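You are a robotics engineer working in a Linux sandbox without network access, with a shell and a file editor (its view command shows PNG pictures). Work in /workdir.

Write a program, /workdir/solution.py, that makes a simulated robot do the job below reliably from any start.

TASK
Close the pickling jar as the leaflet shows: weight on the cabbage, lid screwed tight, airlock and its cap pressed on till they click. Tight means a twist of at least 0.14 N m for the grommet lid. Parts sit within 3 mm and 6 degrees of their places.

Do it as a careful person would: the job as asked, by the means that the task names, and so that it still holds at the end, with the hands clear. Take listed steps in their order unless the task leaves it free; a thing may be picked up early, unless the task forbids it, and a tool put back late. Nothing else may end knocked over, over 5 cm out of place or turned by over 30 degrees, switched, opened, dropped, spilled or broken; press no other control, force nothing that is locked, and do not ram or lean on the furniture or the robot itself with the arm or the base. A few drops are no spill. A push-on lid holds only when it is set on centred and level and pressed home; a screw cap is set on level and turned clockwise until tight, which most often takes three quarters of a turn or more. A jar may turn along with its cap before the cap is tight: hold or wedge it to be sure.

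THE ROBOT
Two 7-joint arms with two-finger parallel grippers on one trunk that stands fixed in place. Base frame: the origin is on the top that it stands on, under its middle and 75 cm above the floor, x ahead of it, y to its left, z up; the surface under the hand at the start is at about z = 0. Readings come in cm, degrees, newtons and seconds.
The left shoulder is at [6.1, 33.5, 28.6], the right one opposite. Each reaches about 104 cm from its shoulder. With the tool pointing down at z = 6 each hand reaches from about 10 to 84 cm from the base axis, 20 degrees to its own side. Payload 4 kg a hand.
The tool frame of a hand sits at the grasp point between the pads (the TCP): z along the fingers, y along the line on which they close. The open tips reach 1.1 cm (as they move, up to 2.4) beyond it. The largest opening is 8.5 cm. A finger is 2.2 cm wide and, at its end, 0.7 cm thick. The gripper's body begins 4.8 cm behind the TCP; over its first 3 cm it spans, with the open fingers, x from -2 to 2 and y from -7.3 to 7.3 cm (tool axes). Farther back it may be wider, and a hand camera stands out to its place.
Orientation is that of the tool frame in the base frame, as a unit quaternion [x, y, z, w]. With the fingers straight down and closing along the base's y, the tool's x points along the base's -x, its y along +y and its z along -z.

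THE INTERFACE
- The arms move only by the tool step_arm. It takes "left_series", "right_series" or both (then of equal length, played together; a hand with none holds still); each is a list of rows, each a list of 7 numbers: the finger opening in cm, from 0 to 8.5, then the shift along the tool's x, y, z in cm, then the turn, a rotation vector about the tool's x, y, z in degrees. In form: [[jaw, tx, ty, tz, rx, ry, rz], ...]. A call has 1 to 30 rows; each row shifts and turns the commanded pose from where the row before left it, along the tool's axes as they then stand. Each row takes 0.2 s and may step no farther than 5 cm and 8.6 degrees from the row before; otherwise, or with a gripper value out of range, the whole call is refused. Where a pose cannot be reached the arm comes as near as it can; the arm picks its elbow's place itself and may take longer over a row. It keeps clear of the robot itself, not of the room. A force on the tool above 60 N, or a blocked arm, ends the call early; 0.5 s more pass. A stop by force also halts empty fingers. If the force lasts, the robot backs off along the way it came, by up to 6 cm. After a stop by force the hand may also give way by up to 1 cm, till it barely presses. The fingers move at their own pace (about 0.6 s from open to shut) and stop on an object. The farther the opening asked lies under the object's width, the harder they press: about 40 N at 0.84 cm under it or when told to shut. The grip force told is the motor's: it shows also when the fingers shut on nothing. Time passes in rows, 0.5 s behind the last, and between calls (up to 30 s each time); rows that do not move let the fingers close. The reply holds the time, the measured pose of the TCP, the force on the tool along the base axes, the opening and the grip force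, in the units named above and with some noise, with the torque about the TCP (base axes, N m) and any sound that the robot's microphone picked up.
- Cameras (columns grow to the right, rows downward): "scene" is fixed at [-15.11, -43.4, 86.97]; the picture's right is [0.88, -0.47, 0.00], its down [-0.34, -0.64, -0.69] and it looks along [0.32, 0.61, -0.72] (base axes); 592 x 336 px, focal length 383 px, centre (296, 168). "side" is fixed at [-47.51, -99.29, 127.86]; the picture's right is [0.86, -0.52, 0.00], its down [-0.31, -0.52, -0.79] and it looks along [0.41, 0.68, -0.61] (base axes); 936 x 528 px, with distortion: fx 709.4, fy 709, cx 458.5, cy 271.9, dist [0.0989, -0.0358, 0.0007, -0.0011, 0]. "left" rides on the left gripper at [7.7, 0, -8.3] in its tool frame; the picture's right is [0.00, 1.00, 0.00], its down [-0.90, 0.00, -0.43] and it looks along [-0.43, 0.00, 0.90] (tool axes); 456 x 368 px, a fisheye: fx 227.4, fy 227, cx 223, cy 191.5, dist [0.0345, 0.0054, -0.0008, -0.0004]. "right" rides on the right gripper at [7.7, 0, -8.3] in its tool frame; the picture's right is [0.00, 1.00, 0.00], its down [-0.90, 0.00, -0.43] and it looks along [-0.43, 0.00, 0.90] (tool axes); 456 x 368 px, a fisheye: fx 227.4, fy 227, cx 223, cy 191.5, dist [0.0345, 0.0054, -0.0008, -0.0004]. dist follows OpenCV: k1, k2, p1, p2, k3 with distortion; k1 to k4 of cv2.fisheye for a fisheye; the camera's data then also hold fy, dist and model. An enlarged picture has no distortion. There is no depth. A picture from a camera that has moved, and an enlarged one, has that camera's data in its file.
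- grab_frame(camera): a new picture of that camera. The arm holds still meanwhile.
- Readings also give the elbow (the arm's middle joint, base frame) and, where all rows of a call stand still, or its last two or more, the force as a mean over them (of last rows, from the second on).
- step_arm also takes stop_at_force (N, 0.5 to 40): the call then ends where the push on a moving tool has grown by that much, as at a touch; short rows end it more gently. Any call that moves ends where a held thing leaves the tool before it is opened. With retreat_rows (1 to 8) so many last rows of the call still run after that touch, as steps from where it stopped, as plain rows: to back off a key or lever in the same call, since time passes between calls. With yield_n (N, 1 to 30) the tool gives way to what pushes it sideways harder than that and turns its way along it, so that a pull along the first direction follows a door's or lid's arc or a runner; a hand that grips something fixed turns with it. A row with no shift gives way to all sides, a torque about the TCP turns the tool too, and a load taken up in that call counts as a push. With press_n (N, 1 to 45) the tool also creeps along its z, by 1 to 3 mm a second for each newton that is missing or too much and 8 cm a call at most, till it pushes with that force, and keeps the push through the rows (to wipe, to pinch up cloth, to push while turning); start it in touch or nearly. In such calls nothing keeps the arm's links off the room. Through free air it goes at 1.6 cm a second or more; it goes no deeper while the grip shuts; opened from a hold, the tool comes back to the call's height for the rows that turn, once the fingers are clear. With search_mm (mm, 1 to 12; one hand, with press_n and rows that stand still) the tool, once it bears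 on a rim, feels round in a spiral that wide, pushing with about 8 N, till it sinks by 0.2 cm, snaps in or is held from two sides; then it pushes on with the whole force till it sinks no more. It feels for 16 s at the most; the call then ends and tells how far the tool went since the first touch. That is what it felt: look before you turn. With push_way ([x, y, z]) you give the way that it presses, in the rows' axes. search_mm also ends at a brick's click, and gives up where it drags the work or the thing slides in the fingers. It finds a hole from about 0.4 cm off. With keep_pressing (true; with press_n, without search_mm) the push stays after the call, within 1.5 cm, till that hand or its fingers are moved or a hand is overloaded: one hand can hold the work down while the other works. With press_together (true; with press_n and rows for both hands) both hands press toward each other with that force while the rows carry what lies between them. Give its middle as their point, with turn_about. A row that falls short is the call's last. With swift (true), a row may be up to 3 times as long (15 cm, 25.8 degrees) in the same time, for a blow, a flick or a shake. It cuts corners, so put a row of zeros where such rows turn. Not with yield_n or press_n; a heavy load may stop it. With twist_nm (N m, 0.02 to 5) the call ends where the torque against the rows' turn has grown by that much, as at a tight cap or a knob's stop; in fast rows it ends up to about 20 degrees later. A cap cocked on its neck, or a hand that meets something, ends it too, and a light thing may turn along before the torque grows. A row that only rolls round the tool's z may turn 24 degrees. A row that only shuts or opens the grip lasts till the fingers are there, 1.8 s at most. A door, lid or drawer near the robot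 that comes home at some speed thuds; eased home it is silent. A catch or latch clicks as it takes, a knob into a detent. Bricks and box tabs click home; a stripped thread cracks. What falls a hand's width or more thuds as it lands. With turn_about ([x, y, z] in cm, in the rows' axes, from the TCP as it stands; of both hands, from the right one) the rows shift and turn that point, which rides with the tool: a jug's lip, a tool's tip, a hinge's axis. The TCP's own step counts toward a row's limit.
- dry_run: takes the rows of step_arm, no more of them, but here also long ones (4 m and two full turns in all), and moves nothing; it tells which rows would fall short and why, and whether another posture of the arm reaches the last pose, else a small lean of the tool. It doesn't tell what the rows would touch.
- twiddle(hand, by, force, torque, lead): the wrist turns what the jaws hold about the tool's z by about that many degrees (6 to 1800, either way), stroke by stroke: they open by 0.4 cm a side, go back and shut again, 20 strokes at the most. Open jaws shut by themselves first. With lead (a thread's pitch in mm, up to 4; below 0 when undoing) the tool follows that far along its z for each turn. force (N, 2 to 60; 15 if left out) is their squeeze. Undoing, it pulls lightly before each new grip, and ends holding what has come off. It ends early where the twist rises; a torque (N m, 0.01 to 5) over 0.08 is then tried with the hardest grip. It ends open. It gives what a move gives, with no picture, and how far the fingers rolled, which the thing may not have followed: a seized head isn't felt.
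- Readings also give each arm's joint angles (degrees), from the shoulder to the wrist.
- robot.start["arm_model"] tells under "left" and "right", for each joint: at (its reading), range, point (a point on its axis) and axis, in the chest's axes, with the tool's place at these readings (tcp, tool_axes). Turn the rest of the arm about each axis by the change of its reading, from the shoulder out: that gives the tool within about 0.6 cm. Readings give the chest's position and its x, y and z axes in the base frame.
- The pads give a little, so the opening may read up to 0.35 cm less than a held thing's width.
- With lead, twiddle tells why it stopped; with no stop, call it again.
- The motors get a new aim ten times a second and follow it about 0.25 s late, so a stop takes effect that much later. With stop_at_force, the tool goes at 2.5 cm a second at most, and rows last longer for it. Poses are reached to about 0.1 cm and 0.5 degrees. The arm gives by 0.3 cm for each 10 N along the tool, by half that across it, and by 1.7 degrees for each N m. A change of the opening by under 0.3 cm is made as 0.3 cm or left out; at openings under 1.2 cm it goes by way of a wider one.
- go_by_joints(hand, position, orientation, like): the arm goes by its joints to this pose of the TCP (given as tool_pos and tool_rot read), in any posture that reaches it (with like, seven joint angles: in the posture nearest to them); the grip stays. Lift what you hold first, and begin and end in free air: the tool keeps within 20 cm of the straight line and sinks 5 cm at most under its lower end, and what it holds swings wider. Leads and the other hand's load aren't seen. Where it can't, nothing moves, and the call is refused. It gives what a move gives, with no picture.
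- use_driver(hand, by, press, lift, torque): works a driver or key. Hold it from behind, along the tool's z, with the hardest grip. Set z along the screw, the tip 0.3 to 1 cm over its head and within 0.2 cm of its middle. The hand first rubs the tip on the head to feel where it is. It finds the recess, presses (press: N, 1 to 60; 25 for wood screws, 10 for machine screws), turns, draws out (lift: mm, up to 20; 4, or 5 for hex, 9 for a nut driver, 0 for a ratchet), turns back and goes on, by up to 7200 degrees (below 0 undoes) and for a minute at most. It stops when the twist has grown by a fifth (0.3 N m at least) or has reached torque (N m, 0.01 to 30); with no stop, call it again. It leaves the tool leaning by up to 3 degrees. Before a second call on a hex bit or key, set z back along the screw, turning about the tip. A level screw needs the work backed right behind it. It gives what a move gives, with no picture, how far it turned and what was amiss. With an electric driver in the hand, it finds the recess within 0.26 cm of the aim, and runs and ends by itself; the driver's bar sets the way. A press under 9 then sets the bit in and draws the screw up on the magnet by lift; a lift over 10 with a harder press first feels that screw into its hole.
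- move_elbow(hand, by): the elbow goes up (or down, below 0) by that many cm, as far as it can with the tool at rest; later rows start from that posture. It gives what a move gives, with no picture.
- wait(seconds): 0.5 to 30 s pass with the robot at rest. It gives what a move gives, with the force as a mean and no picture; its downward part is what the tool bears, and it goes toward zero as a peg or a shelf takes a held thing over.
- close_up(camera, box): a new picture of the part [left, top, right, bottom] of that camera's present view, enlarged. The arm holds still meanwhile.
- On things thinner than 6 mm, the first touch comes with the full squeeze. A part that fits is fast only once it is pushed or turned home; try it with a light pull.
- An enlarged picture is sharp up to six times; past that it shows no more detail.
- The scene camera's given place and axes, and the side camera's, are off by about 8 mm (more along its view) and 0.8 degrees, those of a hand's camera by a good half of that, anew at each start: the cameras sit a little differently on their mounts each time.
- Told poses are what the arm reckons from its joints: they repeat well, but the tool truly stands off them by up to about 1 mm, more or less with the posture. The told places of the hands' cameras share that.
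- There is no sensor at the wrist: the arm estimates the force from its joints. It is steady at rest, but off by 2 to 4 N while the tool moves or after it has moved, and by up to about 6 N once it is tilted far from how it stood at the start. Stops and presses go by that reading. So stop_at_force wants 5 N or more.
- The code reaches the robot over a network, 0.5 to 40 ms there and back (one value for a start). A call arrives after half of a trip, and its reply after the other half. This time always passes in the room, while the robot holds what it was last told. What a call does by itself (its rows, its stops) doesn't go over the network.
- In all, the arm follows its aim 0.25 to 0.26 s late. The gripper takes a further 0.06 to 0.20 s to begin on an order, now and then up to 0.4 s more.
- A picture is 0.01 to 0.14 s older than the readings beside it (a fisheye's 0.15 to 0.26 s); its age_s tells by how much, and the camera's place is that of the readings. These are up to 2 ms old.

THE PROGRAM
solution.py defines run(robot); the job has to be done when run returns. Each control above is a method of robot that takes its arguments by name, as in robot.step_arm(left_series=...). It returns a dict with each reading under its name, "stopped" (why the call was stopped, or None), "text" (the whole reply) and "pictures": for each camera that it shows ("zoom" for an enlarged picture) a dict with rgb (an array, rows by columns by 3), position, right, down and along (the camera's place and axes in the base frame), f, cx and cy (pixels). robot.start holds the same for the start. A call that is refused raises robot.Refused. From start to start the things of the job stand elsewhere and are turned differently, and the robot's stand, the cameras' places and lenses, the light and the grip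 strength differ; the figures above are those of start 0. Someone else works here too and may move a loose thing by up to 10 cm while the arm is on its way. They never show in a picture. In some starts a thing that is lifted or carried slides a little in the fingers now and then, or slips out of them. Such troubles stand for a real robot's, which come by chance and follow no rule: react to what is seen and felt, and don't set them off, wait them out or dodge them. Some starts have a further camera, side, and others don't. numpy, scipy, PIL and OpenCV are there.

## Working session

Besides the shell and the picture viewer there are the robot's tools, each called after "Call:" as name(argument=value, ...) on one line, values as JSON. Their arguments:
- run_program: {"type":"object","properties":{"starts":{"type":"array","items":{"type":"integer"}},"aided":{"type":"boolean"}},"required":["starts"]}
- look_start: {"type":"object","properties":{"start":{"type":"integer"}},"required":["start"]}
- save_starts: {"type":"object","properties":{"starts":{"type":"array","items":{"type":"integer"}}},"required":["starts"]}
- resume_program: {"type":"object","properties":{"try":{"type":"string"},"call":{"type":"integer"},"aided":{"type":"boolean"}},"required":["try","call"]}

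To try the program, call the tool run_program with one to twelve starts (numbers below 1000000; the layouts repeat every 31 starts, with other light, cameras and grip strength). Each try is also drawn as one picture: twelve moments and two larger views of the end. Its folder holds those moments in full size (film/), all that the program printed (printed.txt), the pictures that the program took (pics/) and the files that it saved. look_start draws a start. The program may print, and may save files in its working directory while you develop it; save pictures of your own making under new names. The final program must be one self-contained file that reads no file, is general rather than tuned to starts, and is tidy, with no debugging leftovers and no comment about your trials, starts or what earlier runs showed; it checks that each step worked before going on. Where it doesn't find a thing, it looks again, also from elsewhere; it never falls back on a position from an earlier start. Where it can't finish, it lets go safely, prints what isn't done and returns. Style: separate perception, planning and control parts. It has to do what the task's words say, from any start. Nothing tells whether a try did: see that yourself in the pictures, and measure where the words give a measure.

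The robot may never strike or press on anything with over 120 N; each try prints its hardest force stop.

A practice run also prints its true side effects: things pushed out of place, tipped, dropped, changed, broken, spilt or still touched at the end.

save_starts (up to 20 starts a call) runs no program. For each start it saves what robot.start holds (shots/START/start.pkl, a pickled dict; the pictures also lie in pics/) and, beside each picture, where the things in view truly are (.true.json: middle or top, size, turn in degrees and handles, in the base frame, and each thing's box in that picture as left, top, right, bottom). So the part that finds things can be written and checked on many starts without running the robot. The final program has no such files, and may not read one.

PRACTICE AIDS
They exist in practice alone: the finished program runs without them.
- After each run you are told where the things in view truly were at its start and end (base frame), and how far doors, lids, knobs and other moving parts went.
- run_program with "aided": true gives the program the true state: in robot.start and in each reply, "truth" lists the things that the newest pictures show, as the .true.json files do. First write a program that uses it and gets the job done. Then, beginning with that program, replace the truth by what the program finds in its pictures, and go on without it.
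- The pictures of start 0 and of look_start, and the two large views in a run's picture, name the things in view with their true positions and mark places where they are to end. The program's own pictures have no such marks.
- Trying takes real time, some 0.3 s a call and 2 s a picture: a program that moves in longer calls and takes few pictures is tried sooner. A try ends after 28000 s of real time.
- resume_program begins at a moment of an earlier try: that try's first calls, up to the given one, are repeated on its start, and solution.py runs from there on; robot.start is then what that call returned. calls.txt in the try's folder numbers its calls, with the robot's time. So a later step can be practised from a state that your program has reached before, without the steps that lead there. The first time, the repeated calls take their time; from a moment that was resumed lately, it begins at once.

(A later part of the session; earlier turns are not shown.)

Call:
run_program(starts=[105,107,108,109,111,112,124,125,126,127,128,129], aided=true)

```text
start 105: the program ran to its end; ended at 561 s after 338 calls; force stops 0; side effects: none; picture: runs/060_start105/film.png
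truly, at the start (base frame, cm): pickling jar middle [22.0, -3.0, 7.8], turned -90.0 degrees; pickle weight middle [34.4, -21.7, 2.9], turned 88.0 degrees; float bell middle [12.6, -8.0, 3.7], turned 142.0 degrees; grommet lid middle [25.4, 14.9, 2.9], turned -144.0 degrees; airlock cup middle [12.3, 22.9, 2.8], turned 32.0 degrees; vent cap middle [23.0, -26.5, 2.1], turned -70.0 degrees; pickling leaflet middle [53.2, -2.5, 13.3], turned -87.0 degrees; bean jug middle [47.0, -32.1, 4.3], turned -90.0 degrees; pickling board middle [25.5, -2.0, 2.1], turned -90.0 degrees; masa ball middle [50.1, 24.9, 3.3]; nutcracker lever middle [40.8, 55.0, 19.6], turned to -95.0 degrees (shut -95.0, open 0.0)
truly, at the end (base frame, cm): pickling jar middle [22.1, -2.8, 7.8], turned -92.0 degrees; pickle weight middle [22.3, -2.7, 12.1], turned 114.0 degrees; float bell middle [22.1, -2.8, 20.7], turned 113.0 degrees; grommet lid middle [22.1, -2.8, 15.1], turned 67.0 degrees; airlock cup middle [22.1, -2.8, 18.7], turned -69.0 degrees; vent cap middle [22.1, -2.8, 23.3], turned -130.0 degrees; cherry stoner plunger middle [27.0, 74.0, 18.7], slid to -0.0 (shut 0.0, open 3.4); pickling board middle [25.5, -2.0, 2.1], turned -90.0 degrees; nutcracker lever middle [40.8, 55.0, 19.6], turned to -95.0 degrees (shut -95.0, open 0.0); pickling leaflet middle [53.2, -2.5, 13.3], turned -87.0 degrees
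truly, parts that move: nutcracker lever turns from -95 (shut) to 0 (open) degrees: -95 at the start, -95 to -95 on the way, -95 at the end; cherry stoner plunger slides from 0 (shut) to 34 (open) mm: -0 at the start, -0 to -0 on the way, -0 at the end
The jar is closed.

start 107: the program ran to its end; ended at 593 s after 344 calls; force stops 0; side effects: none; picture: runs/060_start107/film.png
truly, at the start (base frame, cm): pickling jar middle [22.0, 2.0, 7.8], turned -90.0 degrees; pickle weight middle [32.0, -18.2, 2.9], turned -88.0 degrees; float bell middle [9.3, 10.3, 1.0], turned 84.0 degrees; grommet lid middle [34.8, 12.5, 2.9], turned 94.0 degrees; airlock cup middle [12.7, 2.8, 2.8], turned 80.0 degrees; vent cap middle [12.4, -7.5, 2.1], turned 166.0 degrees; pickling leaflet middle [50.5, 3.0, 13.3], turned -90.0 degrees; masa ball middle [50.1, 29.9, 3.3]; nutcracker lever middle [40.8, 60.0, 19.6], turned to -95.0 degrees (shut -95.0, open 0.0); bean jug middle [47.0, -27.1, 4.3], turned -90.0 degrees; masa ball middle [59.1, 28.9, 3.3]; pickling board middle [25.5, 3.0, 2.1], turned -90.0 degrees; pastry dough middle [57.0, 44.0, 3.3]; pastry board middle [57.0, 40.0, 0.8], turned 180.0 degrees
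truly, at the end (base frame, cm): pickling jar middle [22.0, 2.3, 7.8], turned -96.0 degrees; pickle weight middle [22.0, 2.3, 12.1], turned -84.0 degrees; float bell middle [22.1, 2.3, 20.7], turned 95.0 degrees; grommet lid middle [22.0, 2.3, 15.1], turned -113.0 degrees; airlock cup middle [22.0, 2.3, 18.7], turned -42.0 degrees; vent cap middle [22.0, 2.3, 23.3], turned 174.0 degrees; cherry stoner plunger middle [27.0, 79.0, 18.7], slid to -0.0 (shut 0.0, open 3.4); pickling board middle [25.5, 3.0, 2.1], turned -90.0 degrees; nutcracker lever middle [40.8, 60.0, 19.6], turned to -95.0 degrees (shut -95.0, open 0.0); pickling leaflet middle [50.5, 3.0, 13.3], turned -90.0 degrees
truly, parts that move: nutcracker lever turns from -95 (shut) to 0 (open) degrees: -95 at the start, -95 to -95 on the way, -95 at the end; cherry stoner plunger slides from 0 (shut) to 34 (open) mm: -0 at the start, -0 to -0 on the way, -0 at the end
The jar is closed.

start 108: the program ran to its end; ended at 492 s after 316 calls; force stops 0; side effects: none; picture: runs/060_start108/film.png
truly, at the start (base frame, cm): pickling jar middle [27.0, 7.0, 7.8], turned -90.0 degrees; pickle weight middle [40.3, 7.1, 2.9], turned 90.0 degrees; float bell middle [13.6, 24.5, 1.0], turned -90.0 degrees; grommet lid middle [38.5, 20.5, 2.9], turned -174.0 degrees; airlock cup middle [19.4, 18.2, 2.8], turned 24.0 degrees; vent cap middle [20.5, -9.5, 2.1], turned -90.0 degrees; nutcracker lever middle [45.8, 65.0, 19.6], turned to -95.0 degrees (shut -95.0, open 0.0); pickling leaflet middle [58.1, 7.2, 13.3], turned -93.0 degrees; pickling board middle [30.5, 8.0, 2.1], turned -90.0 degrees; cherry stoner plunger middle [32.0, 84.0, 18.7], slid to -0.0 (shut 0.0, open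 3.4); nutcracker middle [33.5, 65.0, 3.4], turned -90.0 degrees; bean jug middle [52.0, -22.1, 4.3], turned -90.0 degrees; scrap cup middle [60.0, 64.5, 3.0], turned 180.0 degrees; pastry dough middle [62.1, 49.0, 3.3]; walnut middle [53.8, 73.9, 1.9], turned 1.0 degrees; walnut middle [50.8, 76.6, 2.0], turned -90.0 degrees
truly, at the end (base frame, cm): pickling jar middle [27.2, 7.1, 7.8], turned -91.0 degrees; pickle weight middle [27.2, 7.2, 12.1], turned 120.0 degrees; float bell middle [27.1, 7.1, 20.7], turned -137.0 degrees; grommet lid middle [27.2, 7.1, 15.1], turned 25.0 degrees; airlock cup middle [27.2, 7.1, 18.7], turned -60.0 degrees; vent cap middle [27.2, 7.1, 23.3], turned -40.0 degrees; pickling board middle [30.5, 8.0, 2.1], turned -90.0 degrees; cherry stoner plunger middle [32.0, 84.0, 18.7], slid to -0.0 (shut 0.0, open 3.4); nutcracker lever middle [45.8, 65.0, 19.6], turned to -95.0 degrees (shut -95.0, open 0.0); pickling leaflet middle [58.1, 7.2, 13.3], turned -93.0 degrees
truly, parts that move: nutcracker lever turns from -95 (shut) to 0 (open) degrees: -95 at the start, -95 to -95 on the way, -95 at the end; cherry stoner plunger slides from 0 (shut) to 34 (open) mm: -0 at the start, -0 to -0 on the way, -0 at the end; butter churn crank turns from 0 (shut) to 360 (open) degrees: -0 at the start, -0 to -0 on the way, -0 at the end
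The jar is closed.

start 109: the program ran to its end; ended at 693 s after 400 calls; force stops 0; side effects: none; picture: runs/060_start109/film.png
truly, at the start (base frame, cm): pickling jar middle [22.1, -11.7, 7.8], turned -90.0 degrees; pickle weight middle [32.1, -25.3, 2.9], turned 144.0 degrees; float bell middle [8.6, -23.3, 1.0], turned -90.0 degrees; grommet lid middle [24.9, 6.3, 2.9], turned -168.0 degrees; airlock cup middle [27.5, 25.7, 1.8], turned -81.0 degrees; vent cap middle [18.6, -30.9, 2.1], turned -21.0 degrees; bean jug middle [47.0, -42.1, 4.3], turned -90.0 degrees; pickling leaflet middle [53.5, -12.6, 13.3], turned -90.0 degrees; masa ball middle [59.1, 13.9, 3.3]; masa ball middle [50.1, 14.9, 3.3]; pastry board middle [57.0, 25.0, 0.8], turned 180.0 degrees; pastry dough middle [57.1, 29.0, 3.3]; rolling pin middle [74.0, 26.0, 2.8], turned -90.0 degrees
truly, at the end (base frame, cm): pickling jar middle [22.1, -11.6, 7.8], turned -91.0 degrees; pickle weight middle [22.2, -11.6, 12.1], turned -178.0 degrees; float bell middle [22.1, -11.7, 20.7], turned -107.0 degrees; grommet lid middle [22.1, -11.6, 15.1], turned 1.0 degrees; airlock cup middle [22.1, -11.6, 18.7], turned -112.0 degrees; vent cap middle [22.1, -11.6, 23.3], turned -71.0 degrees; cherry stoner plunger middle [27.0, 64.0, 18.7], slid to -0.0 (shut 0.0, open 3.4); pickling board middle [25.6, -10.6, 2.1], turned -90.0 degrees; nutcracker lever middle [40.8, 45.0, 19.6], turned to -95.0 degrees (shut -95.0, open 0.0); pickling leaflet middle [53.5, -12.6, 13.3], turned -90.0 degrees
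truly, parts that move: cherry stoner plunger slides from 0 (shut) to 34 (open) mm: -0 at the start, -0 to -0 on the way, -0 at the end; nutcracker lever turns from -95 (shut) to 0 (open) degrees: -95 at the start, -95 to -95 on the way, -95 at the end
The jar is closed.

start 111: the program ran to its end; ended at 462 s after 315 calls; force stops 0; side effects: none; picture: runs/060_start111/film.png
truly, at the start (base frame, cm): pickling jar middle [22.0, 2.0, 7.8], turned -90.0 degrees; pickle weight middle [34.8, 10.2, 2.9], turned -39.0 degrees; float bell middle [17.9, 10.4, 3.7], turned 80.0 degrees; grommet lid middle [29.2, 23.8, 2.9], turned 81.0 degrees; airlock cup middle [20.5, 18.4, 2.8], turned -174.0 degrees; vent cap middle [22.5, -21.4, 2.1], turned 30.0 degrees; nutcracker lever middle [40.8, 60.0, 19.6], turned to -95.0 degrees (shut -95.0, open 0.0); pickling leaflet middle [50.5, 3.0, 13.3], turned -90.0 degrees; pickling board middle [25.5, 3.0, 2.1], turned -90.0 degrees; pastry dough middle [57.1, 44.0, 3.3]; masa ball middle [50.1, 29.9, 3.3]; pastry board middle [57.0, 40.0, 0.8], turned 180.0 degrees; scrap cup middle [55.0, 59.5, 3.0], turned 180.0 degrees; nutcracker middle [28.5, 60.0, 3.4], turned -90.0 degrees; butter churn crank middle [72.0, 63.1, 23.7], turned to -0.0 degrees (shut 0.0, open 360.0); masa ball middle [59.1, 28.9, 3.3]
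truly, at the end (base frame, cm): pickling jar middle [22.0, 2.1, 7.8], turned -91.0 degrees; pickle weight middle [22.0, 2.2, 12.1], turned -10.0 degrees; float bell middle [22.0, 2.0, 20.7], turned 49.0 degrees; grommet lid middle [22.0, 2.1, 15.1], turned -111.0 degrees; airlock cup middle [22.0, 2.1, 18.7], turned -18.0 degrees; vent cap middle [22.0, 2.1, 23.3], turned 100.0 degrees; cherry stoner plunger middle [27.0, 79.0, 18.7], slid to -0.0 (shut 0.0, open 3.4); pickling board middle [25.5, 3.0, 2.1], turned -90.0 degrees; nutcracker lever middle [40.8, 60.0, 19.6], turned to -95.0 degrees (shut -95.0, open 0.0); pickling leaflet middle [50.5, 3.0, 13.3], turned -90.0 degrees
truly, parts that move: nutcracker lever turns from -95 (shut) to 0 (open) degrees: -95 at the start, -95 to -95 on the way, -95 at the end; butter churn crank turns from 0 (shut) to 360 (open) degrees: -0 at the start, -0 to -0 on the way, -0 at the end; cherry stoner plunger slides from 0 (shut) to 34 (open) mm: -0 at the start, -0 to -0 on the way, -0 at the end
Trouble: the fingers did not close on the airlock cup
Trouble: the airlock cup is not quite where it was seen
The jar is closed.

start 112: the program ran to its end; ended at 537 s after 338 calls; force stops 0; side effects: none; picture: runs/060_start112/film.png
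truly, at the start (base frame, cm): pickling jar middle [22.0, -38.0, 7.8], turned -90.0 degrees; pickle weight middle [33.5, -48.1, 2.9], turned -107.0 degrees; float bell middle [20.3, -58.5, 3.7], turned -97.0 degrees; grommet lid middle [28.1, -22.1, 2.9], turned 95.0 degrees; airlock cup middle [24.8, -13.4, 2.8], turned 176.0 degrees; vent cap middle [21.4, -51.1, 2.1], turned 61.0 degrees; nutcracker lever middle [40.8, 20.0, 19.6], turned to -95.0 degrees (shut -95.0, open 0.0); pastry dough middle [57.0, 4.0, 3.3]; masa ball middle [50.1, -10.1, 3.3]; masa ball middle [59.1, -11.1, 3.3]; pastry board middle [57.0, 0.0, 0.8], turned 180.0 degrees; butter churn crank middle [72.0, 23.1, 23.7], turned to -0.0 degrees (shut 0.0, open 360.0); rolling pin middle [74.0, 1.0, 2.8], turned -90.0 degrees; scrap cup middle [55.0, 19.5, 3.0], turned 180.0 degrees; bean jug middle [47.0, -67.1, 4.3], turned -90.0 degrees; pickling leaflet middle [50.5, -37.0, 13.3], turned -90.0 degrees
truly, at the end (base frame, cm): pickling jar middle [22.1, -38.0, 7.8], turned -92.0 degrees; pickle weight middle [22.1, -37.9, 12.1], turned -59.0 degrees; float bell middle [22.1, -38.0, 20.7], turned -20.0 degrees; grommet lid middle [22.1, -38.0, 15.1], turned -148.0 degrees; airlock cup middle [22.1, -38.0, 18.7], turned -130.0 degrees; vent cap middle [22.1, -38.0, 23.3], turned 111.0 degrees; pickling board middle [25.5, -37.0, 2.1], turned -90.0 degrees; pickling leaflet middle [50.5, -37.0, 13.3], turned -90.0 degrees; cherry stoner plunger middle [27.0, 39.0, 18.7], slid to -0.0 (shut 0.0, open 3.4)
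truly, parts that move: nutcracker lever turns from -95 (shut) to 0 (open) degrees: -95 at the start, -95 to -95 on the way, -95 at the end; butter churn crank turns from 0 (shut) to 360 (open) degrees: -0 at the start, -0 to -0 on the way, -0 at the end; cherry stoner plunger slides from 0 (shut) to 34 (open) mm: -0 at the start, -0 to -0 on the way, -0 at the end
Trouble: the fingers did not close on the lid
Trouble: the lid is not quite where it was seen
The jar is closed.

start 124: the program ran to its end; ended at 576 s after 370 calls; force stops 0; side effects: none; picture: runs/060_start124/film.png
truly, at the start (base frame, cm): pickling jar middle [22.0, 2.0, 7.8], turned -90.0 degrees; pickle weight middle [35.1, 20.9, 2.9], turned 92.0 degrees; float bell middle [12.7, 4.8, 3.7], turned -115.0 degrees; grommet lid middle [23.8, 18.2, 2.9], turned -10.0 degrees; airlock cup middle [12.6, 16.4, 2.8], turned -85.0 degrees; vent cap middle [22.2, -21.1, 2.1], turned 43.0 degrees; nutcracker lever middle [40.8, 60.0, 19.6], turned to -95.0 degrees (shut -95.0, open 0.0); pickling leaflet middle [50.5, 3.0, 13.3], turned -90.0 degrees; pastry dough middle [57.1, 44.0, 3.3]; masa ball middle [50.1, 29.9, 3.3]; butter churn crank middle [72.0, 63.1, 23.7], turned to -0.0 degrees (shut 0.0, open 360.0); pastry board middle [57.0, 40.0, 0.8], turned 180.0 degrees; masa ball middle [59.1, 28.9, 3.3]; pickling board middle [25.5, 3.0, 2.1], turned -90.0 degrees; scrap cup middle [55.0, 59.5, 3.0], turned 180.0 degrees; rolling pin middle [74.0, 41.0, 2.8], turned -90.0 degrees
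truly, at the end (base frame, cm): pickling jar middle [22.0, 2.2, 7.8], turned -91.0 degrees; pickle weight middle [21.9, 2.1, 12.1], turned 123.0 degrees; float bell middle [22.1, 2.2, 20.7], turned -136.0 degrees; grommet lid middle [22.0, 2.2, 15.1], turned 179.0 degrees; airlock cup middle [22.0, 2.2, 18.7], turned 91.0 degrees; vent cap middle [22.0, 2.2, 23.3], turned -39.0 degrees; cherry stoner plunger middle [27.0, 79.0, 18.7], slid to -0.0 (shut 0.0, open 3.4); pickling board middle [25.5, 3.0, 2.1], turned -90.0 degrees; nutcracker lever middle [40.8, 60.0, 19.6], turned to -95.0 degrees (shut -95.0, open 0.0); pickling leaflet middle [50.5, 3.0, 13.3], turned -90.0 degrees
truly, parts that move: nutcracker lever turns from -95 (shut) to 0 (open) degrees: -95 at the start, -95 to -95 on the way, -95 at the end; butter churn crank turns from 0 (shut) to 360 (open) degrees: -0 at the start, -0 to -0 on the way, -0 at the end; cherry stoner plunger slides from 0 (shut) to 34 (open) mm: -0 at the start, -0 to -0 on the way, -0 at the end
Trouble: the fingers did not close on the airlock cup
Trouble: the airlock cup is not quite where it was seen
The jar is closed.

start 125: the program ran to its end; ended at 722 s after 400 calls; force stops 0; side effects: none; picture: runs/060_start125/film.png
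truly, at the start (base frame, cm): pickling jar middle [26.7, -32.1, 7.8], turned -89.0 degrees; pickle weight middle [30.1, -45.1, 2.9], turned -103.0 degrees; float bell middle [22.6, -51.1, 3.7], turned 92.0 degrees; grommet lid middle [29.8, -19.1, 2.9], turned -131.0 degrees; airlock cup middle [19.2, -18.3, 2.8], turned -179.0 degrees; vent cap middle [29.0, -54.1, 2.1], turned -34.0 degrees; pickling leaflet middle [55.7, -32.4, 13.3], turned -89.0 degrees; nutcracker lever middle [45.8, 25.0, 19.6], turned to -95.0 degrees (shut -95.0, open 0.0); bean jug middle [52.0, -62.1, 4.3], turned -90.0 degrees; masa ball middle [55.1, -5.1, 3.3]; pickling board middle [30.2, -31.0, 2.1], turned -89.0 degrees; masa ball middle [64.1, -6.1, 3.3]; pastry dough middle [62.0, 9.0, 3.3]; pastry board middle [62.0, 5.0, 0.8], turned 180.0 degrees
truly, at the end (base frame, cm): pickling jar middle [26.8, -32.0, 7.8], turned -94.0 degrees; pickle weight middle [26.8, -32.0, 12.1], turned -18.0 degrees; float bell middle [26.7, -31.9, 20.7], turned -177.0 degrees; grommet lid middle [26.8, -32.0, 15.1], turned 84.0 degrees; airlock cup middle [26.8, -32.0, 18.7], turned -101.0 degrees; vent cap middle [26.8, -32.0, 23.3], turned 99.0 degrees; pickling board middle [30.2, -31.0, 2.1], turned -89.0 degrees; cherry stoner plunger middle [32.0, 44.0, 18.7], slid to -0.0 (shut 0.0, open 3.4); pickling leaflet middle [55.7, -32.4, 13.3], turned -89.0 degrees
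truly, parts that move: nutcracker lever turns from -95 (shut) to 0 (open) degrees: -95 at the start, -95 to -95 on the way, -95 at the end; cherry stoner plunger slides from 0 (shut) to 34 (open) mm: -0 at the start, -0 to -0 on the way, -0 at the end
Trouble: the airlock cup is not quite where it was seen
Trouble: the fingers did not close on the vent cap
Trouble: the vent cap is not quite where it was seen
The jar is closed.

start 126: the program ran to its end; ended at 551 s after 365 calls; force stops 0; side effects: none; picture: runs/060_start126/film.png
truly, at the start (base frame, cm): pickling jar middle [22.0, -3.0, 7.8], turned -90.0 degrees; pickle weight middle [28.4, -17.9, 2.9], turned -162.0 degrees; float bell middle [12.7, 3.4, 3.7], turned 96.0 degrees; grommet lid middle [33.2, 18.2, 2.9], turned -130.0 degrees; airlock cup middle [21.5, 12.7, 2.8], turned -103.0 degrees; vent cap middle [12.3, -11.1, 2.1], turned -81.0 degrees; pickling leaflet middle [50.5, -2.0, 13.3], turned -90.0 degrees; masa ball middle [50.1, 24.9, 3.3]; nutcracker lever middle [40.8, 55.0, 19.6], turned to -95.0 degrees (shut -95.0, open 0.0); bean jug middle [47.0, -32.1, 4.3], turned -90.0 degrees; masa ball middle [59.1, 23.9, 3.3]; pastry dough middle [57.1, 39.0, 3.3]; pastry board middle [57.0, 35.0, 0.8], turned 180.0 degrees; pickling board middle [25.5, -2.0, 2.1], turned -90.0 degrees; nutcracker middle [28.5, 55.0, 3.4], turned -90.0 degrees
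truly, at the end (base frame, cm): pickling jar middle [22.0, -2.6, 7.8], turned -94.0 degrees; pickle weight middle [22.1, -2.6, 12.1], turned -106.0 degrees; float bell middle [22.0, -2.8, 20.7], turned 24.0 degrees; grommet lid middle [22.0, -2.6, 15.1], turned 36.0 degrees; airlock cup middle [22.0, -2.6, 18.7], turned -60.0 degrees; vent cap middle [22.0, -2.6, 23.3], turned -61.0 degrees; cherry stoner plunger middle [27.0, 74.0, 18.7], slid to -0.0 (shut 0.0, open 3.4); pickling board middle [25.5, -2.0, 2.1], turned -90.0 degrees; nutcracker lever middle [40.8, 55.0, 19.6], turned to -95.0 degrees (shut -95.0, open 0.0); pickling leaflet middle [50.5, -2.0, 13.3], turned -90.0 degrees
truly, parts that move: nutcracker lever turns from -95 (shut) to 0 (open) degrees: -95 at the start, -95 to -95 on the way, -95 at the end; cherry stoner plunger slides from 0 (shut) to 34 (open) mm: -0 at the start, -0 to -0 on the way, -0 at the end
The jar is closed.

start 127: the program ran to its end; ended at 529 s after 335 calls; force stops 0; side effects: none; picture: runs/060_start127/film.png
truly, at the start (base frame, cm): pickling jar middle [22.0, 2.0, 7.8], turned -90.0 degrees; pickle weight middle [29.0, -17.9, 2.9], turned 27.0 degrees; float bell middle [21.3, -13.5, 3.7], turned -121.0 degrees; grommet lid middle [27.8, 15.5, 2.9], turned 119.0 degrees; airlock cup middle [12.3, 19.8, 2.8], turned -75.0 degrees; vent cap middle [13.1, -17.1, 2.1], turned 50.0 degrees; pickling leaflet middle [50.6, 2.0, 13.3], turned -90.0 degrees; masa ball middle [50.1, 29.9, 3.3]; nutcracker lever middle [40.8, 60.0, 19.6], turned to -95.0 degrees (shut -95.0, open 0.0); masa ball middle [59.1, 28.9, 3.3]; pickling board middle [25.5, 3.0, 2.1], turned -90.0 degrees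; bean jug middle [47.0, -27.1, 4.3], turned -90.0 degrees; pastry dough middle [57.1, 44.0, 3.3]; pastry board middle [57.0, 40.0, 0.8], turned 180.0 degrees
truly, at the end (base frame, cm): pickling jar middle [22.2, 2.2, 7.8], turned -93.0 degrees; pickle weight middle [22.1, 2.3, 12.1], turned 142.0 degrees; float bell middle [22.1, 2.1, 20.7], turned -145.0 degrees; grommet lid middle [22.2, 2.2, 15.1], turned -28.0 degrees; airlock cup middle [22.2, 2.2, 18.7], turned -60.0 degrees; vent cap middle [22.2, 2.2, 23.3], turned 152.0 degrees; cherry stoner plunger middle [27.0, 79.0, 18.7], slid to -0.0 (shut 0.0, open 3.4); pickling board middle [25.5, 3.0, 2.1], turned -90.0 degrees; nutcracker lever middle [40.8, 60.0, 19.6], turned to -95.0 degrees (shut -95.0, open 0.0); pickling leaflet middle [50.6, 2.0, 13.3], turned -90.0 degrees
truly, parts that move: nutcracker lever turns from -95 (shut) to 0 (open) degrees: -95 at the start, -95 to -95 on the way, -95 at the end; cherry stoner plunger slides from 0 (shut) to 34 (open) mm: -0 at the start, -0 to -0 on the way, -0 at the end
Trouble: the fingers did not close on the weight
Trouble: the weight is not quite where it was seen
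The jar is closed.

start 128: the program ran to its end; ended at 485 s after 294 calls; force stops 0; side effects: none; picture: runs/060_start128/film.png
truly, at the start (base frame, cm): pickling jar middle [22.0, -38.0, 7.8], turned -90.0 degrees; pickle weight middle [28.4, -50.0, 2.9], turned 71.0 degrees; float bell middle [29.1, -59.3, 3.7], turned -58.0 degrees; grommet lid middle [28.8, -21.3, 2.9], turned 103.0 degrees; airlock cup middle [20.1, -15.7, 2.8], turned 86.0 degrees; vent cap middle [13.1, -46.8, 2.1], turned -11.0 degrees; masa ball middle [50.1, -10.1, 3.3]; masa ball middle [59.1, -11.1, 3.3]; pastry dough middle [57.0, 4.0, 3.3]; pastry board middle [57.0, 0.0, 0.8], turned 180.0 degrees; nutcracker lever middle [40.8, 20.0, 19.6], turned to -95.0 degrees (shut -95.0, open 0.0); rolling pin middle [74.0, 1.0, 2.8], turned -90.0 degrees; pickling leaflet middle [52.0, -37.3, 13.3], turned -91.0 degrees; bean jug middle [47.0, -67.1, 4.3], turned -90.0 degrees; butter churn crank middle [72.0, 23.1, 23.7], turned to -0.0 degrees (shut 0.0, open 360.0); scrap cup middle [55.0, 19.5, 3.0], turned 180.0 degrees
truly, at the end (base frame, cm): pickling jar middle [22.1, -38.0, 7.8], turned -90.0 degrees; pickle weight middle [22.0, -38.1, 12.1], turned 90.0 degrees; float bell middle [22.1, -38.0, 20.7], turned 23.0 degrees; grommet lid middle [22.1, -38.0, 15.1], turned -140.0 degrees; airlock cup middle [22.1, -38.0, 18.7], turned -100.0 degrees; vent cap middle [22.1, -38.0, 23.3], turned -1.0 degrees; pickling board middle [25.5, -37.0, 2.1], turned -90.0 degrees; pickling leaflet middle [52.0, -37.3, 13.3], turned -91.0 degrees
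truly, parts that move: nutcracker lever turns from -95 (shut) to 0 (open) degrees: -95 at the start, -95 to -95 on the way, -95 at the end; butter churn crank turns from 0 (shut) to 360 (open) degrees: -0 at the start, -0 to -0 on the way, -0 at the end; cherry stoner plunger slides from 0 (shut) to 34 (open) mm: -0 at the start, -0 to -0 on the way, -0 at the end
The jar is closed.

start 129: the program ran to its end; ended at 779 s after 437 calls; force stops 0; side effects: none; picture: runs/060_start129/film.png
truly, at the start (base frame, cm): pickling jar middle [26.7, -32.3, 7.8], turned -90.0 degrees; pickle weight middle [32.3, -45.8, 2.9], turned 69.0 degrees; float bell middle [18.8, -53.6, 3.7], turned 14.0 degrees; grommet lid middle [36.4, -19.5, 2.9], turned -116.0 degrees; airlock cup middle [21.5, -18.0, 2.8], turned -93.0 degrees; vent cap middle [26.7, -54.3, 2.1], turned 54.0 degrees; pickling leaflet middle [59.6, -32.6, 13.3], turned -88.0 degrees; pickling board middle [30.2, -31.3, 2.1], turned -90.0 degrees; nutcracker lever middle [45.8, 25.0, 19.6], turned to -95.0 degrees (shut -95.0, open 0.0); bean jug middle [52.0, -62.1, 4.3], turned -90.0 degrees; masa ball middle [55.1, -5.1, 3.3]; masa ball middle [64.1, -6.1, 3.3]; pastry dough middle [62.0, 9.0, 3.3]; pastry board middle [62.0, 5.0, 0.8], turned 180.0 degrees
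truly, at the end (base frame, cm): pickling jar middle [26.8, -32.2, 7.8], turned -95.0 degrees; pickle weight middle [26.8, -32.2, 12.1], turned 12.0 degrees; float bell middle [18.8, -53.6, 3.7], turned 14.0 degrees; grommet lid middle [26.8, -32.2, 15.1], turned -20.0 degrees; airlock cup middle [26.8, -32.1, 21.1], turned -73.0 degrees; vent cap middle [26.7, -54.3, 2.1], turned 54.0 degrees; pickling board middle [30.3, -31.3, 2.1], turned -90.0 degrees; cherry stoner plunger middle [32.0, 44.0, 18.7], slid to -0.0 (shut 0.0, open 3.4); pickling leaflet middle [59.6, -32.6, 13.3], turned -88.0 degrees
truly, parts that move: nutcracker lever turns from -95 (shut) to 0 (open) degrees: -95 at the start, -95 to -95 on the way, -95 at the end; cherry stoner plunger slides from 0 (shut) to 34 (open) mm: -0 at the start, -0 to -0 on the way, -0 at the end
Trouble: the airlock cup is not quite where it was seen
Trouble: the fingers did not close on the airlock cup
Trouble: the airlock cup is not quite where it was seen
Trouble: the airlock cup does not click
Trouble: the airlock cup does not click
Trouble: the airlock cup does not click
Trouble: the airlock cup does not click
Trouble: the airlock cup does not click
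Trouble: the airlock cup does not click
Trouble: the airlock cup does not click
Trouble: the airlock cup does not click
Trouble: the airlock cup does not click
Not done: press the airlock cup on; put the float bell in; press the vent cap on
```

```bash
cd /workdir && cat lg.sh; grep -n "STEP\|TROUBLE\|TRUTH" runs/060_start129/log.txt; awk '/STEP airlock/{f=1} f' runs/060_start129/log.txt | grep -v "move err" | cut -c1-230 | head -90
```

```text
#!/bin/sh
# lg.sh RUN FROM TO : compact log
awk -v a=${2:-0} -v b=${3:-99999} '{n=substr($3,2)+0; if(n>=a && n<=b) print}' /workdir/runs/$1/log.txt | sed -e "s/stopped in row \([0-9]*\) ([a-z]* hand): the \([a-z]*\).*/stop \1 \2/" -e "s/'stop_at_force'/saf/" -e 's/  */ /g' | cut -c1-${4:-170}
1:   0.0    0 #0 STEP prepare
21: 150.8  156 #62 STEP weight
43: 200.9  233 #100 STEP screw_on
93: 339.2  435 #179 STEP airlock cup
103: 411.8  503 #217 TROUBLE the airlock cup is not quite where it was seen
107: 429.6  522 #228 TROUBLE the fingers did not close on the airlock cup
115: 441.9  551 #242 TROUBLE the airlock cup is not quite where it was seen
145: 544.3  661 #296 TROUBLE the airlock cup does not click
154: 583.4  693 #313 TROUBLE the airlock cup does not click
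163: 615.9  720 #331 TROUBLE the airlock cup does not click
171: 641.0  742 #348 TROUBLE the airlock cup does not click
180: 666.4  766 #366 TROUBLE the airlock cup does not click
189: 698.0  792 #384 TROUBLE the airlock cup does not click
197: 730.7  818 #401 TROUBLE the airlock cup does not click
205: 753.9  836 #418 TROUBLE the airlock cup does not click
213: 776.9  855 #435 TROUBLE the airlock cup does not click
214: 776.9  855 #435 STEP leave
 339.2  435 #179 STEP airlock cup
 339.2  438 #179  pickups airlock cup deliveries 3s [('left', 3.5, 99, 0, 8.3), ('left', 3.5, 90, 0, 8.6), ('left', 3.5, 107, 0, 10.7)]
 368.6  462 #186    fit see lid q1.00 s0.82 [ 26.9  -32.01  13.36] t0.1 err [-0.    0.19  0.06] true tilt 0 offjar [0. 0.] l [77, 47, -4, 44, 15, 80, 127]
 374.1  468 #192    fit see lid q1.00 s0.82 [ 26.71 -31.95  13.33] t0.0 err [-0.19  0.25  0.03] true tilt 0 offjar [0. 0.] l [81, 35, 3, 43, 18, 98, 102]
 385.1  478 #197    fit see lid q1.00 s0.79 [ 26.63 -32.39  13.39] t0.1 err [-0.27 -0.19  0.09] true tilt 0 offjar [0. 0.] l [74, 39, 1, 59, 0, 82, -46]
 391.5  484 #203    fit see lid q1.00 s0.82 [ 26.68 -32.42  13.33] t0.1 err [-0.21 -0.23  0.03] true tilt 0 offjar [0. 0.] l [82, 35, 0, 53, 15, 90, -84]
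 397.4  490 #209    fit see lid q1.00 s0.79 [ 26.97 -32.37  13.37] t0.0 err [ 0.07 -0.17  0.07] true tilt 0 offjar [0. 0.] l [70, 41, -1, 54, -18, 76, -115]
 397.4  490 #209   calib [-0.23 -0.09  0.1  -0.02  0.05 -0.22] [0.01 0.01 0.01 0.02 0.01]
 411.8  503 #217    fit see airlock cup q1.00 s0.90 [ 21.68 -13.56   2.91] t90.8 err [-0.05  0.05  0.04] true tilt 91 l [70, 37, -2, 93, -1, 43, 22]
 411.8  503 #217 TROUBLE the airlock cup is not quite where it was seen
 414.6  508 #218  pickups airlock cup deliveries 3s [('left', 3.5, 99, 0, 7.9), ('left', 3.5, 99, 0, 8.2), ('left', 3.5, 107, 0, 10.4)]
 421.9  515 #223    fit see airlock cup q1.00 s0.91 [ 21.68 -13.57   2.9 ] t90.8 err [-0.05  0.04  0.04] true tilt 91 l [70, 37, -3, 93, -2, 43, 23]
 427.0  520 #226     step 12 {'stop_at_force': 6.0} [21.34, -18.73, 4.2] F [-0.8, 0.7, 0.6] T 0.01 w 5.53 
 429.6  522 #228 TROUBLE the fingers did not close on the airlock cup
 433.1  529 #230  pickups airlock cup deliveries 4s [('left', 3.5, 99, 0, 7.2), ('left', 3.5, 99, 0, 7.2), ('left', 3.5, -90, 0, 10.7)]
 441.9  537 #236    fit see airlock cup q0.25 s0.17 [ 19.45 -12.67   2.98] t91.6 err [0.54 7.17 0.05] true tilt 90 l [68, 33, -3, 98, -2, 41, 24]
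 441.9  540 #238    fit see airlock cup q0.70 s0.45 [ 19.32 -30.95   3.08] t92.9 err [-0.26 -2.47  0.06] true tilt 90 l [68, 33, -3, 98, -2, 41, 24]
 441.9  542 #239    fit see airlock cup q0.00 s0.00 [ 34.5  -35.36   2.85] t90.0 err [ 10.25 -12.4    0.05] true tilt 90 l [68, 33, -3, 98, -2, 41, 24]
 441.9  545 #240    fit see airlock cup q0.46 s0.32 [-5.89 -7.01  1.63] t88.5 err [-25.64  12.7   -1.05] true tilt 90 l [68, 33, -3, 98, -2, 41, 24]
 441.9  548 #241    fit see airlock cup q0.31 s0.23 [-3.13 -6.36  1.73] t89.8 err [-23.28  13.34  -1.05] true tilt 90 l [68, 33, -3, 98, -2, 41, 24]
 441.9  551 #242    fit see airlock cup q0.24 s0.18 [19.18 -7.1   3.04] t92.5 err [-0.99 12.61  0.05] true tilt 90 l [68, 33, -3, 98, -2, 41, 24]
 441.9  551 #242 TROUBLE the airlock cup is not quite where it was seen
 448.4  556 #243  pickups airlock cup deliveries 3s [('right', 3.5, 65, 0, 5.6), ('right', 3.5, 65, 0, 5.9), ('left', 3.5, 73, 0, 6.4)]
 472.0  576 #251    fit see airlock cup q0.78 s0.54 [ 19.27 -30.96   3.27] t95.5 err [-0.3  -2.5   0.05] true tilt 90 r [49, 6, -6, 128, 14, 72, 21]
 478.0  581 #254     step 13 {'stop_at_force': 6.0} [19.9, -24.54, 3.88] F [0.2, 0.5, 1.5] T 0.18 w 5.53 
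 479.3  583 #255   grip right airlock cup 3.43 [ 19.9  -24.54   3.89]
 482.1  588 #259    fit held airlock cup q0.98 s0.88 [ 19.22 -30.76   8.89] t89.0 err [-0.4  -2.49  0.07] true tilt 90 r [56, 26, -2, 135, 19, 48, 10]
 491.2  601 #264    fit see lid q0.99 s0.80 [ 26.8  -32.1   13.32] t0.2 err [-0.1   0.09  0.02] true tilt 0 offjar [0. 0.] r [94, -66, 110, 104, 8, 78, 112]
 495.1  607 #268    fit held airlock cup q0.93 s0.83 [ 26.76 -32.13  18.81] t0.2 err [-0.03 -0.13 -2.49] true tilt 179 offjar [-0.1  0.2] r [84, -54, 100, 120, -2, 74, 110]
 495.1  608 #269    fit see lid q0.00 s0.00 [ 26.8  -32.1   13.32] t0.0 err [-0.1   0.1   0.02] true tilt 0 offjar [0. 0.] r [84, -54, 100, 120, -2, 74, 110]
 501.4  615 #271     step 25 {'stop_at_force': 6.0} [27.02, -32.98, 20.77] F [-2.1, -0.2, 2.2] T -0.28 w 3.43 ['stopped in row 24 (right hand): the force on the tool changed by as much as was asked; the']
 502.5  617 #272     step 4 {'stop_at_force': 6.0} [26.99, -32.98, 20.79] F [-2.3, -1.2, 1.5] T -0.25 w 3.43 ['stopped in row 3 (right hand): the force on the tool changed by as much as was asked; the ']
 504.2  620 #273     step 6 {'press_n': 12} [27.03, -33.0, 20.76] F [-2.0, -2.2, 11.1] T -0.18 w 3.43 
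 505.9  623 #274     step 6 {'press_n': 18} [27.03, -33.02, 20.75] F [-1.4, -3.9, 17.3] T -0.28 w 3.43 
 507.6  625 #275     step 6 {'press_n': 24} [27.03, -33.01, 20.73] F [-1.4, -2.9, 23.3] T -0.27 w 3.43 
 507.6  625 #275   let go airlock cup off -0.16 [0.05 0.07] tilt 0.9
 510.5  630 #276     step 12 {'press_n': 3} [27.01, -32.95, 20.78] F [-1.5, -0.9, 2.8] T -0.23 w 3.43 
 529.3  645 #284    fit see lid q0.99 s0.80 [ 26.77 -32.05  13.32] t0.2 err [-0.03  0.15  0.02] true tilt 0 offjar [0. 0.] r [4, -1, 6, 106, 0, 76, -134]
 529.3  646 #285    fit see airlock cup q0.87 s0.76 [ 26.89 -32.01  14.32] t0.3 err [ 0.01  0.07 -2.38] true tilt 180 offjar [0.1 0.1] r [4, -1, 6, 106, 0, 76, -134]
 529.3  646 #285   checked airlock cup [0.14 0.01 0.  ]
 529.3  646 #285 PRESS_HOME
 529.3  646 #285  from_above 0s [('right', 0, 0, -0.2), ('right', 0, 0, -0.1), ('right', 0, 0, 0.1)]
 535.9  651 #292    fit see lid q1.00 s0.79 [ 26.72 -32.15  13.3 ] t0.0 err [-0.08  0.05  0.  ] true tilt 0 offjar [0. 0.] r [16, -14, -3, 131, -1, 63, -139]
 543.4  658 #295     step 22 {'stop_at_force': 6.0} [26.71, -32.08, 25.24] F [-0.8, -0.6, 2.8] T 0.22 w 2.75 ['stopped in row 22 (right hand): the force on the tool changed by as much as was asked; the']
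 544.3  661 #296     step 2 {'stop_at_force': 6.0} [26.72, -32.1, 25.23] F [-0.9, 0.8, 5.9] T 0.21 w 2.75 
 544.3  661 #296 TROUBLE the airlock cup does not click
 561.6  675 #303    fit see lid q1.00 s0.78 [ 26.85 -32.06  13.32] t0.3 err [0.04 0.14 0.02] true tilt 0 offjar [0. 0.] r [-37, -25, -1, 112, 0, 94, 126]
 561.6  676 #304    fit see airlock cup q0.97 s0.81 [ 26.88 -31.98  14.32] t0.4 err [-0.05  0.12 -2.38] true tilt 180 offjar [0.1 0.1] r [-37, -25, -1, 112, 0, 94, 126]
 561.6  676 #304   checked airlock cup [-0.    0.08  0.  ]
 561.6  676 #304 PRESS_HOME
 561.6  676 #304  from_above 0s [('right', 0, 0, -0.9), ('right', 0, 0, -0.5), ('right', 0, 0, -0.5)]
 574.8  685 #309    fit see lid q1.00 s0.73 [ 26.72 -32.12  13.33] t0.3 err [-0.07  0.09  0.03] true tilt 0 offjar [0. 0.] r [30, -11, -1, 127, 0, 64, -61]
 582.5  691 #312     step 22 {'stop_at_force': 6.0} [26.83, -32.09, 25.24] F [0.2, -0.8, 2.3] T 0.27 w 2.75 ['stopped in row 22 (right hand): the force on the tool changed by as much as was asked; the']
 583.4  693 #313     step 2 {'stop_at_force': 6.0} [26.72, -32.11, 25.22] F [2.0, -0.3, 6.4] T 0.21 w 2.75 
 583.4  693 #313 TROUBLE the airlock cup does not click
 596.0  703 #320    fit see lid q1.00 s0.75 [ 26.83 -32.04  13.32] t0.2 err [0.03 0.16 0.02] true tilt 0 offjar [0. 0.] r [-18, -24, 0, 122, 0, 82, 108]
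 596.0  704 #321    fit see airlock cup q0.92 s0.81 [ 26.81 -31.94  14.32] t0.4 err [-0.12  0.16 -2.39] true tilt 180 offjar [0.1 0.1] r [-18, -24, 0, 122, 0, 82, 108]
 596.0  704 #321   checked airlock cup [-0.06  0.1   0.  ]
 596.0  704 #321 PRESS_HOME
 596.0  704 #321  from_above 0s [('right', 0, 0, -1.6), ('right', 5, 0, -0.9), ('right', 0, 0, -0.5)]
 607.4  713 #327    fit see lid q1.00 s0.73 [ 26.75 -32.11  13.32] t0.3 err [-0.05  0.1   0.02] true tilt 0 offjar [0. 0.] r [30, -20, 0, 133, 0, 67, -31]
 615.0  719 #330     step 22 {'stop_at_force': 6.0} [26.81, -32.04, 25.25] F [-0.2, -2.3, 2.7] T 0.21 w 2.75 ['stopped in row 22 (right hand): the force on the tool changed by as much as was asked; the']
 615.9  720 #331     step 2 {'stop_at_force': 6.0} [26.72, -32.1, 25.23] F [1.1, 1.3, 6.1] T 0.15 w 2.75 
 615.9  720 #331 TROUBLE the airlock cup does not click
 627.1  729 #338    fit see lid q1.00 s0.82 [ 26.77 -32.08  13.32] t0.1 err [-0.03  0.12  0.02] true tilt 0 offjar [0. 0.] r [-4, -15, -1, 118, -1, 77, -132]
 627.1  730 #339    fit see airlock cup q0.91 s0.68 [ 26.77 -32.06  14.31] t0.2 err [-0.03  0.02 -2.39] true tilt 180 offjar [0.  0.1] r [-4, -15, -1, 118, -1, 77, -132]
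 627.1  730 #339   checked airlock cup [-0.  0.  0.]
 627.1  730 #339 PRESS_HOME
 627.1  730 #339  from_above 0s [('right', 5, 0, -2.1), ('right', -5, 0, -1.7), ('right', 0, 0, -1.4)]
 634.2  736 #345    fit see lid q1.00 s0.88 [ 26.78 -32.1   13.31] t0.2 err [-0.02  0.1   0.01] true tilt 0 offjar [0. 0.] r [13, -16, -1, 119, 4, 76, -75]
 641.0  742 #348     step 22 {'stop_at_force': 6.0} [26.77, -31.94, 25.24] F [-1.1, 0.1, 4.9] T 0.19 w 2.75 
 641.0  742 #348 TROUBLE the airlock cup does not click
 652.0  752 #355    fit see lid q1.00 s0.82 [ 26.83 -32.05  13.32] t0.3 err [0.03 0.16 0.02] true tilt 0 offjar [0. 0.] r [0, -16, 1, 116, 0, 79, 46]
 652.0  752 #356    fit see airlock cup q1.00 s0.97 [ 26.85 -31.93  14.31] t0.3 err [ 0.07  0.18 -2.39] true tilt 180 offjar [0.  0.1] r [0, -16, 1, 116, 0, 79, 46]
 652.0  752 #356   checked airlock cup [0.04 0.13 0.  ]
 652.0  752 #356 PRESS_HOME
 652.0  753 #356  from_above 0s [('right', 5, 0, -3.8), ('right', 0, 0, -3.1), ('right', -10, 0, -2.8)]
 657.9  757 #362    fit see lid q1.00 s0.79 [ 26.87 -32.05  13.32] t0.2 err [0.08 0.15 0.02] true tilt 0 offjar [0. 0.] r [-21, -5, 3, 113, -5, 72, 86]
 665.6  764 #365     step 22 {'stop_at_force': 6.0} [26.78, -32.28, 25.26] F [-0.7, -0.5, 1.9] T 0.19 w 2.75 ['stopped in row 22 (right hand): the force on the tool changed by as much as was asked; the']
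 666.4  766 #366     step 1 {'stop_at_force': 6.0} [26.75, -32.27, 25.24] F [0.3, -1.4, 5.9] T 0.15 w 2.75 
 666.4  766 #366 TROUBLE the airlock cup does not click
 677.7  774 #373    fit see lid q1.00 s0.92 [ 26.8  -32.13  13.32] t0.1 err [0.   0.06 0.02] true tilt 0 offjar [0. 0.] r [12, -18, -1, 116, 0, 82, -58]
 677.7  775 #374    fit see airlock cup q1.00 s0.96 [ 26.82 -32.06  14.3 ] t0.1 err [-0.07  0.04 -2.4 ] true tilt 180 offjar [0.1 0.1] r [12, -18, -1, 116, 0, 82, -58]
 677.7  775 #374   checked airlock cup [0.03 0.08 0.  ]
 677.7  775 #374 PRESS_HOME
 677.7  775 #374  from_above 0s [('right', 0, 0, -5.9), ('right', -5, 0, -5.2), ('right', 0, 0, -4.1)]
 689.2  784 #380    fit see lid q1.00 s0.78 [ 26.87 -32.08  13.33] t0.3 err [0.07 0.11 0.03] true tilt 0 offjar [0. 0.] r [-18, -5, 4, 123, 1, 62, 82]
 697.1  790 #383     step 22 {'stop_at_force': 6.0} [26.92, -32.1, 25.24] F [-1.4, -1.4, 2.7] T 0.14 w 2.72 ['stopped in row 22 (right hand): the force on the tool changed by as much as was asked; the']
 698.0  792 #384     step 2 {'stop_at_force': 6.0} [26.9, -32.08, 25.23] F [-0.7, -1.0, 7.5] T 0.15 w 2.75 
 698.0  792 #384 TROUBLE the airlock cup does not click
```

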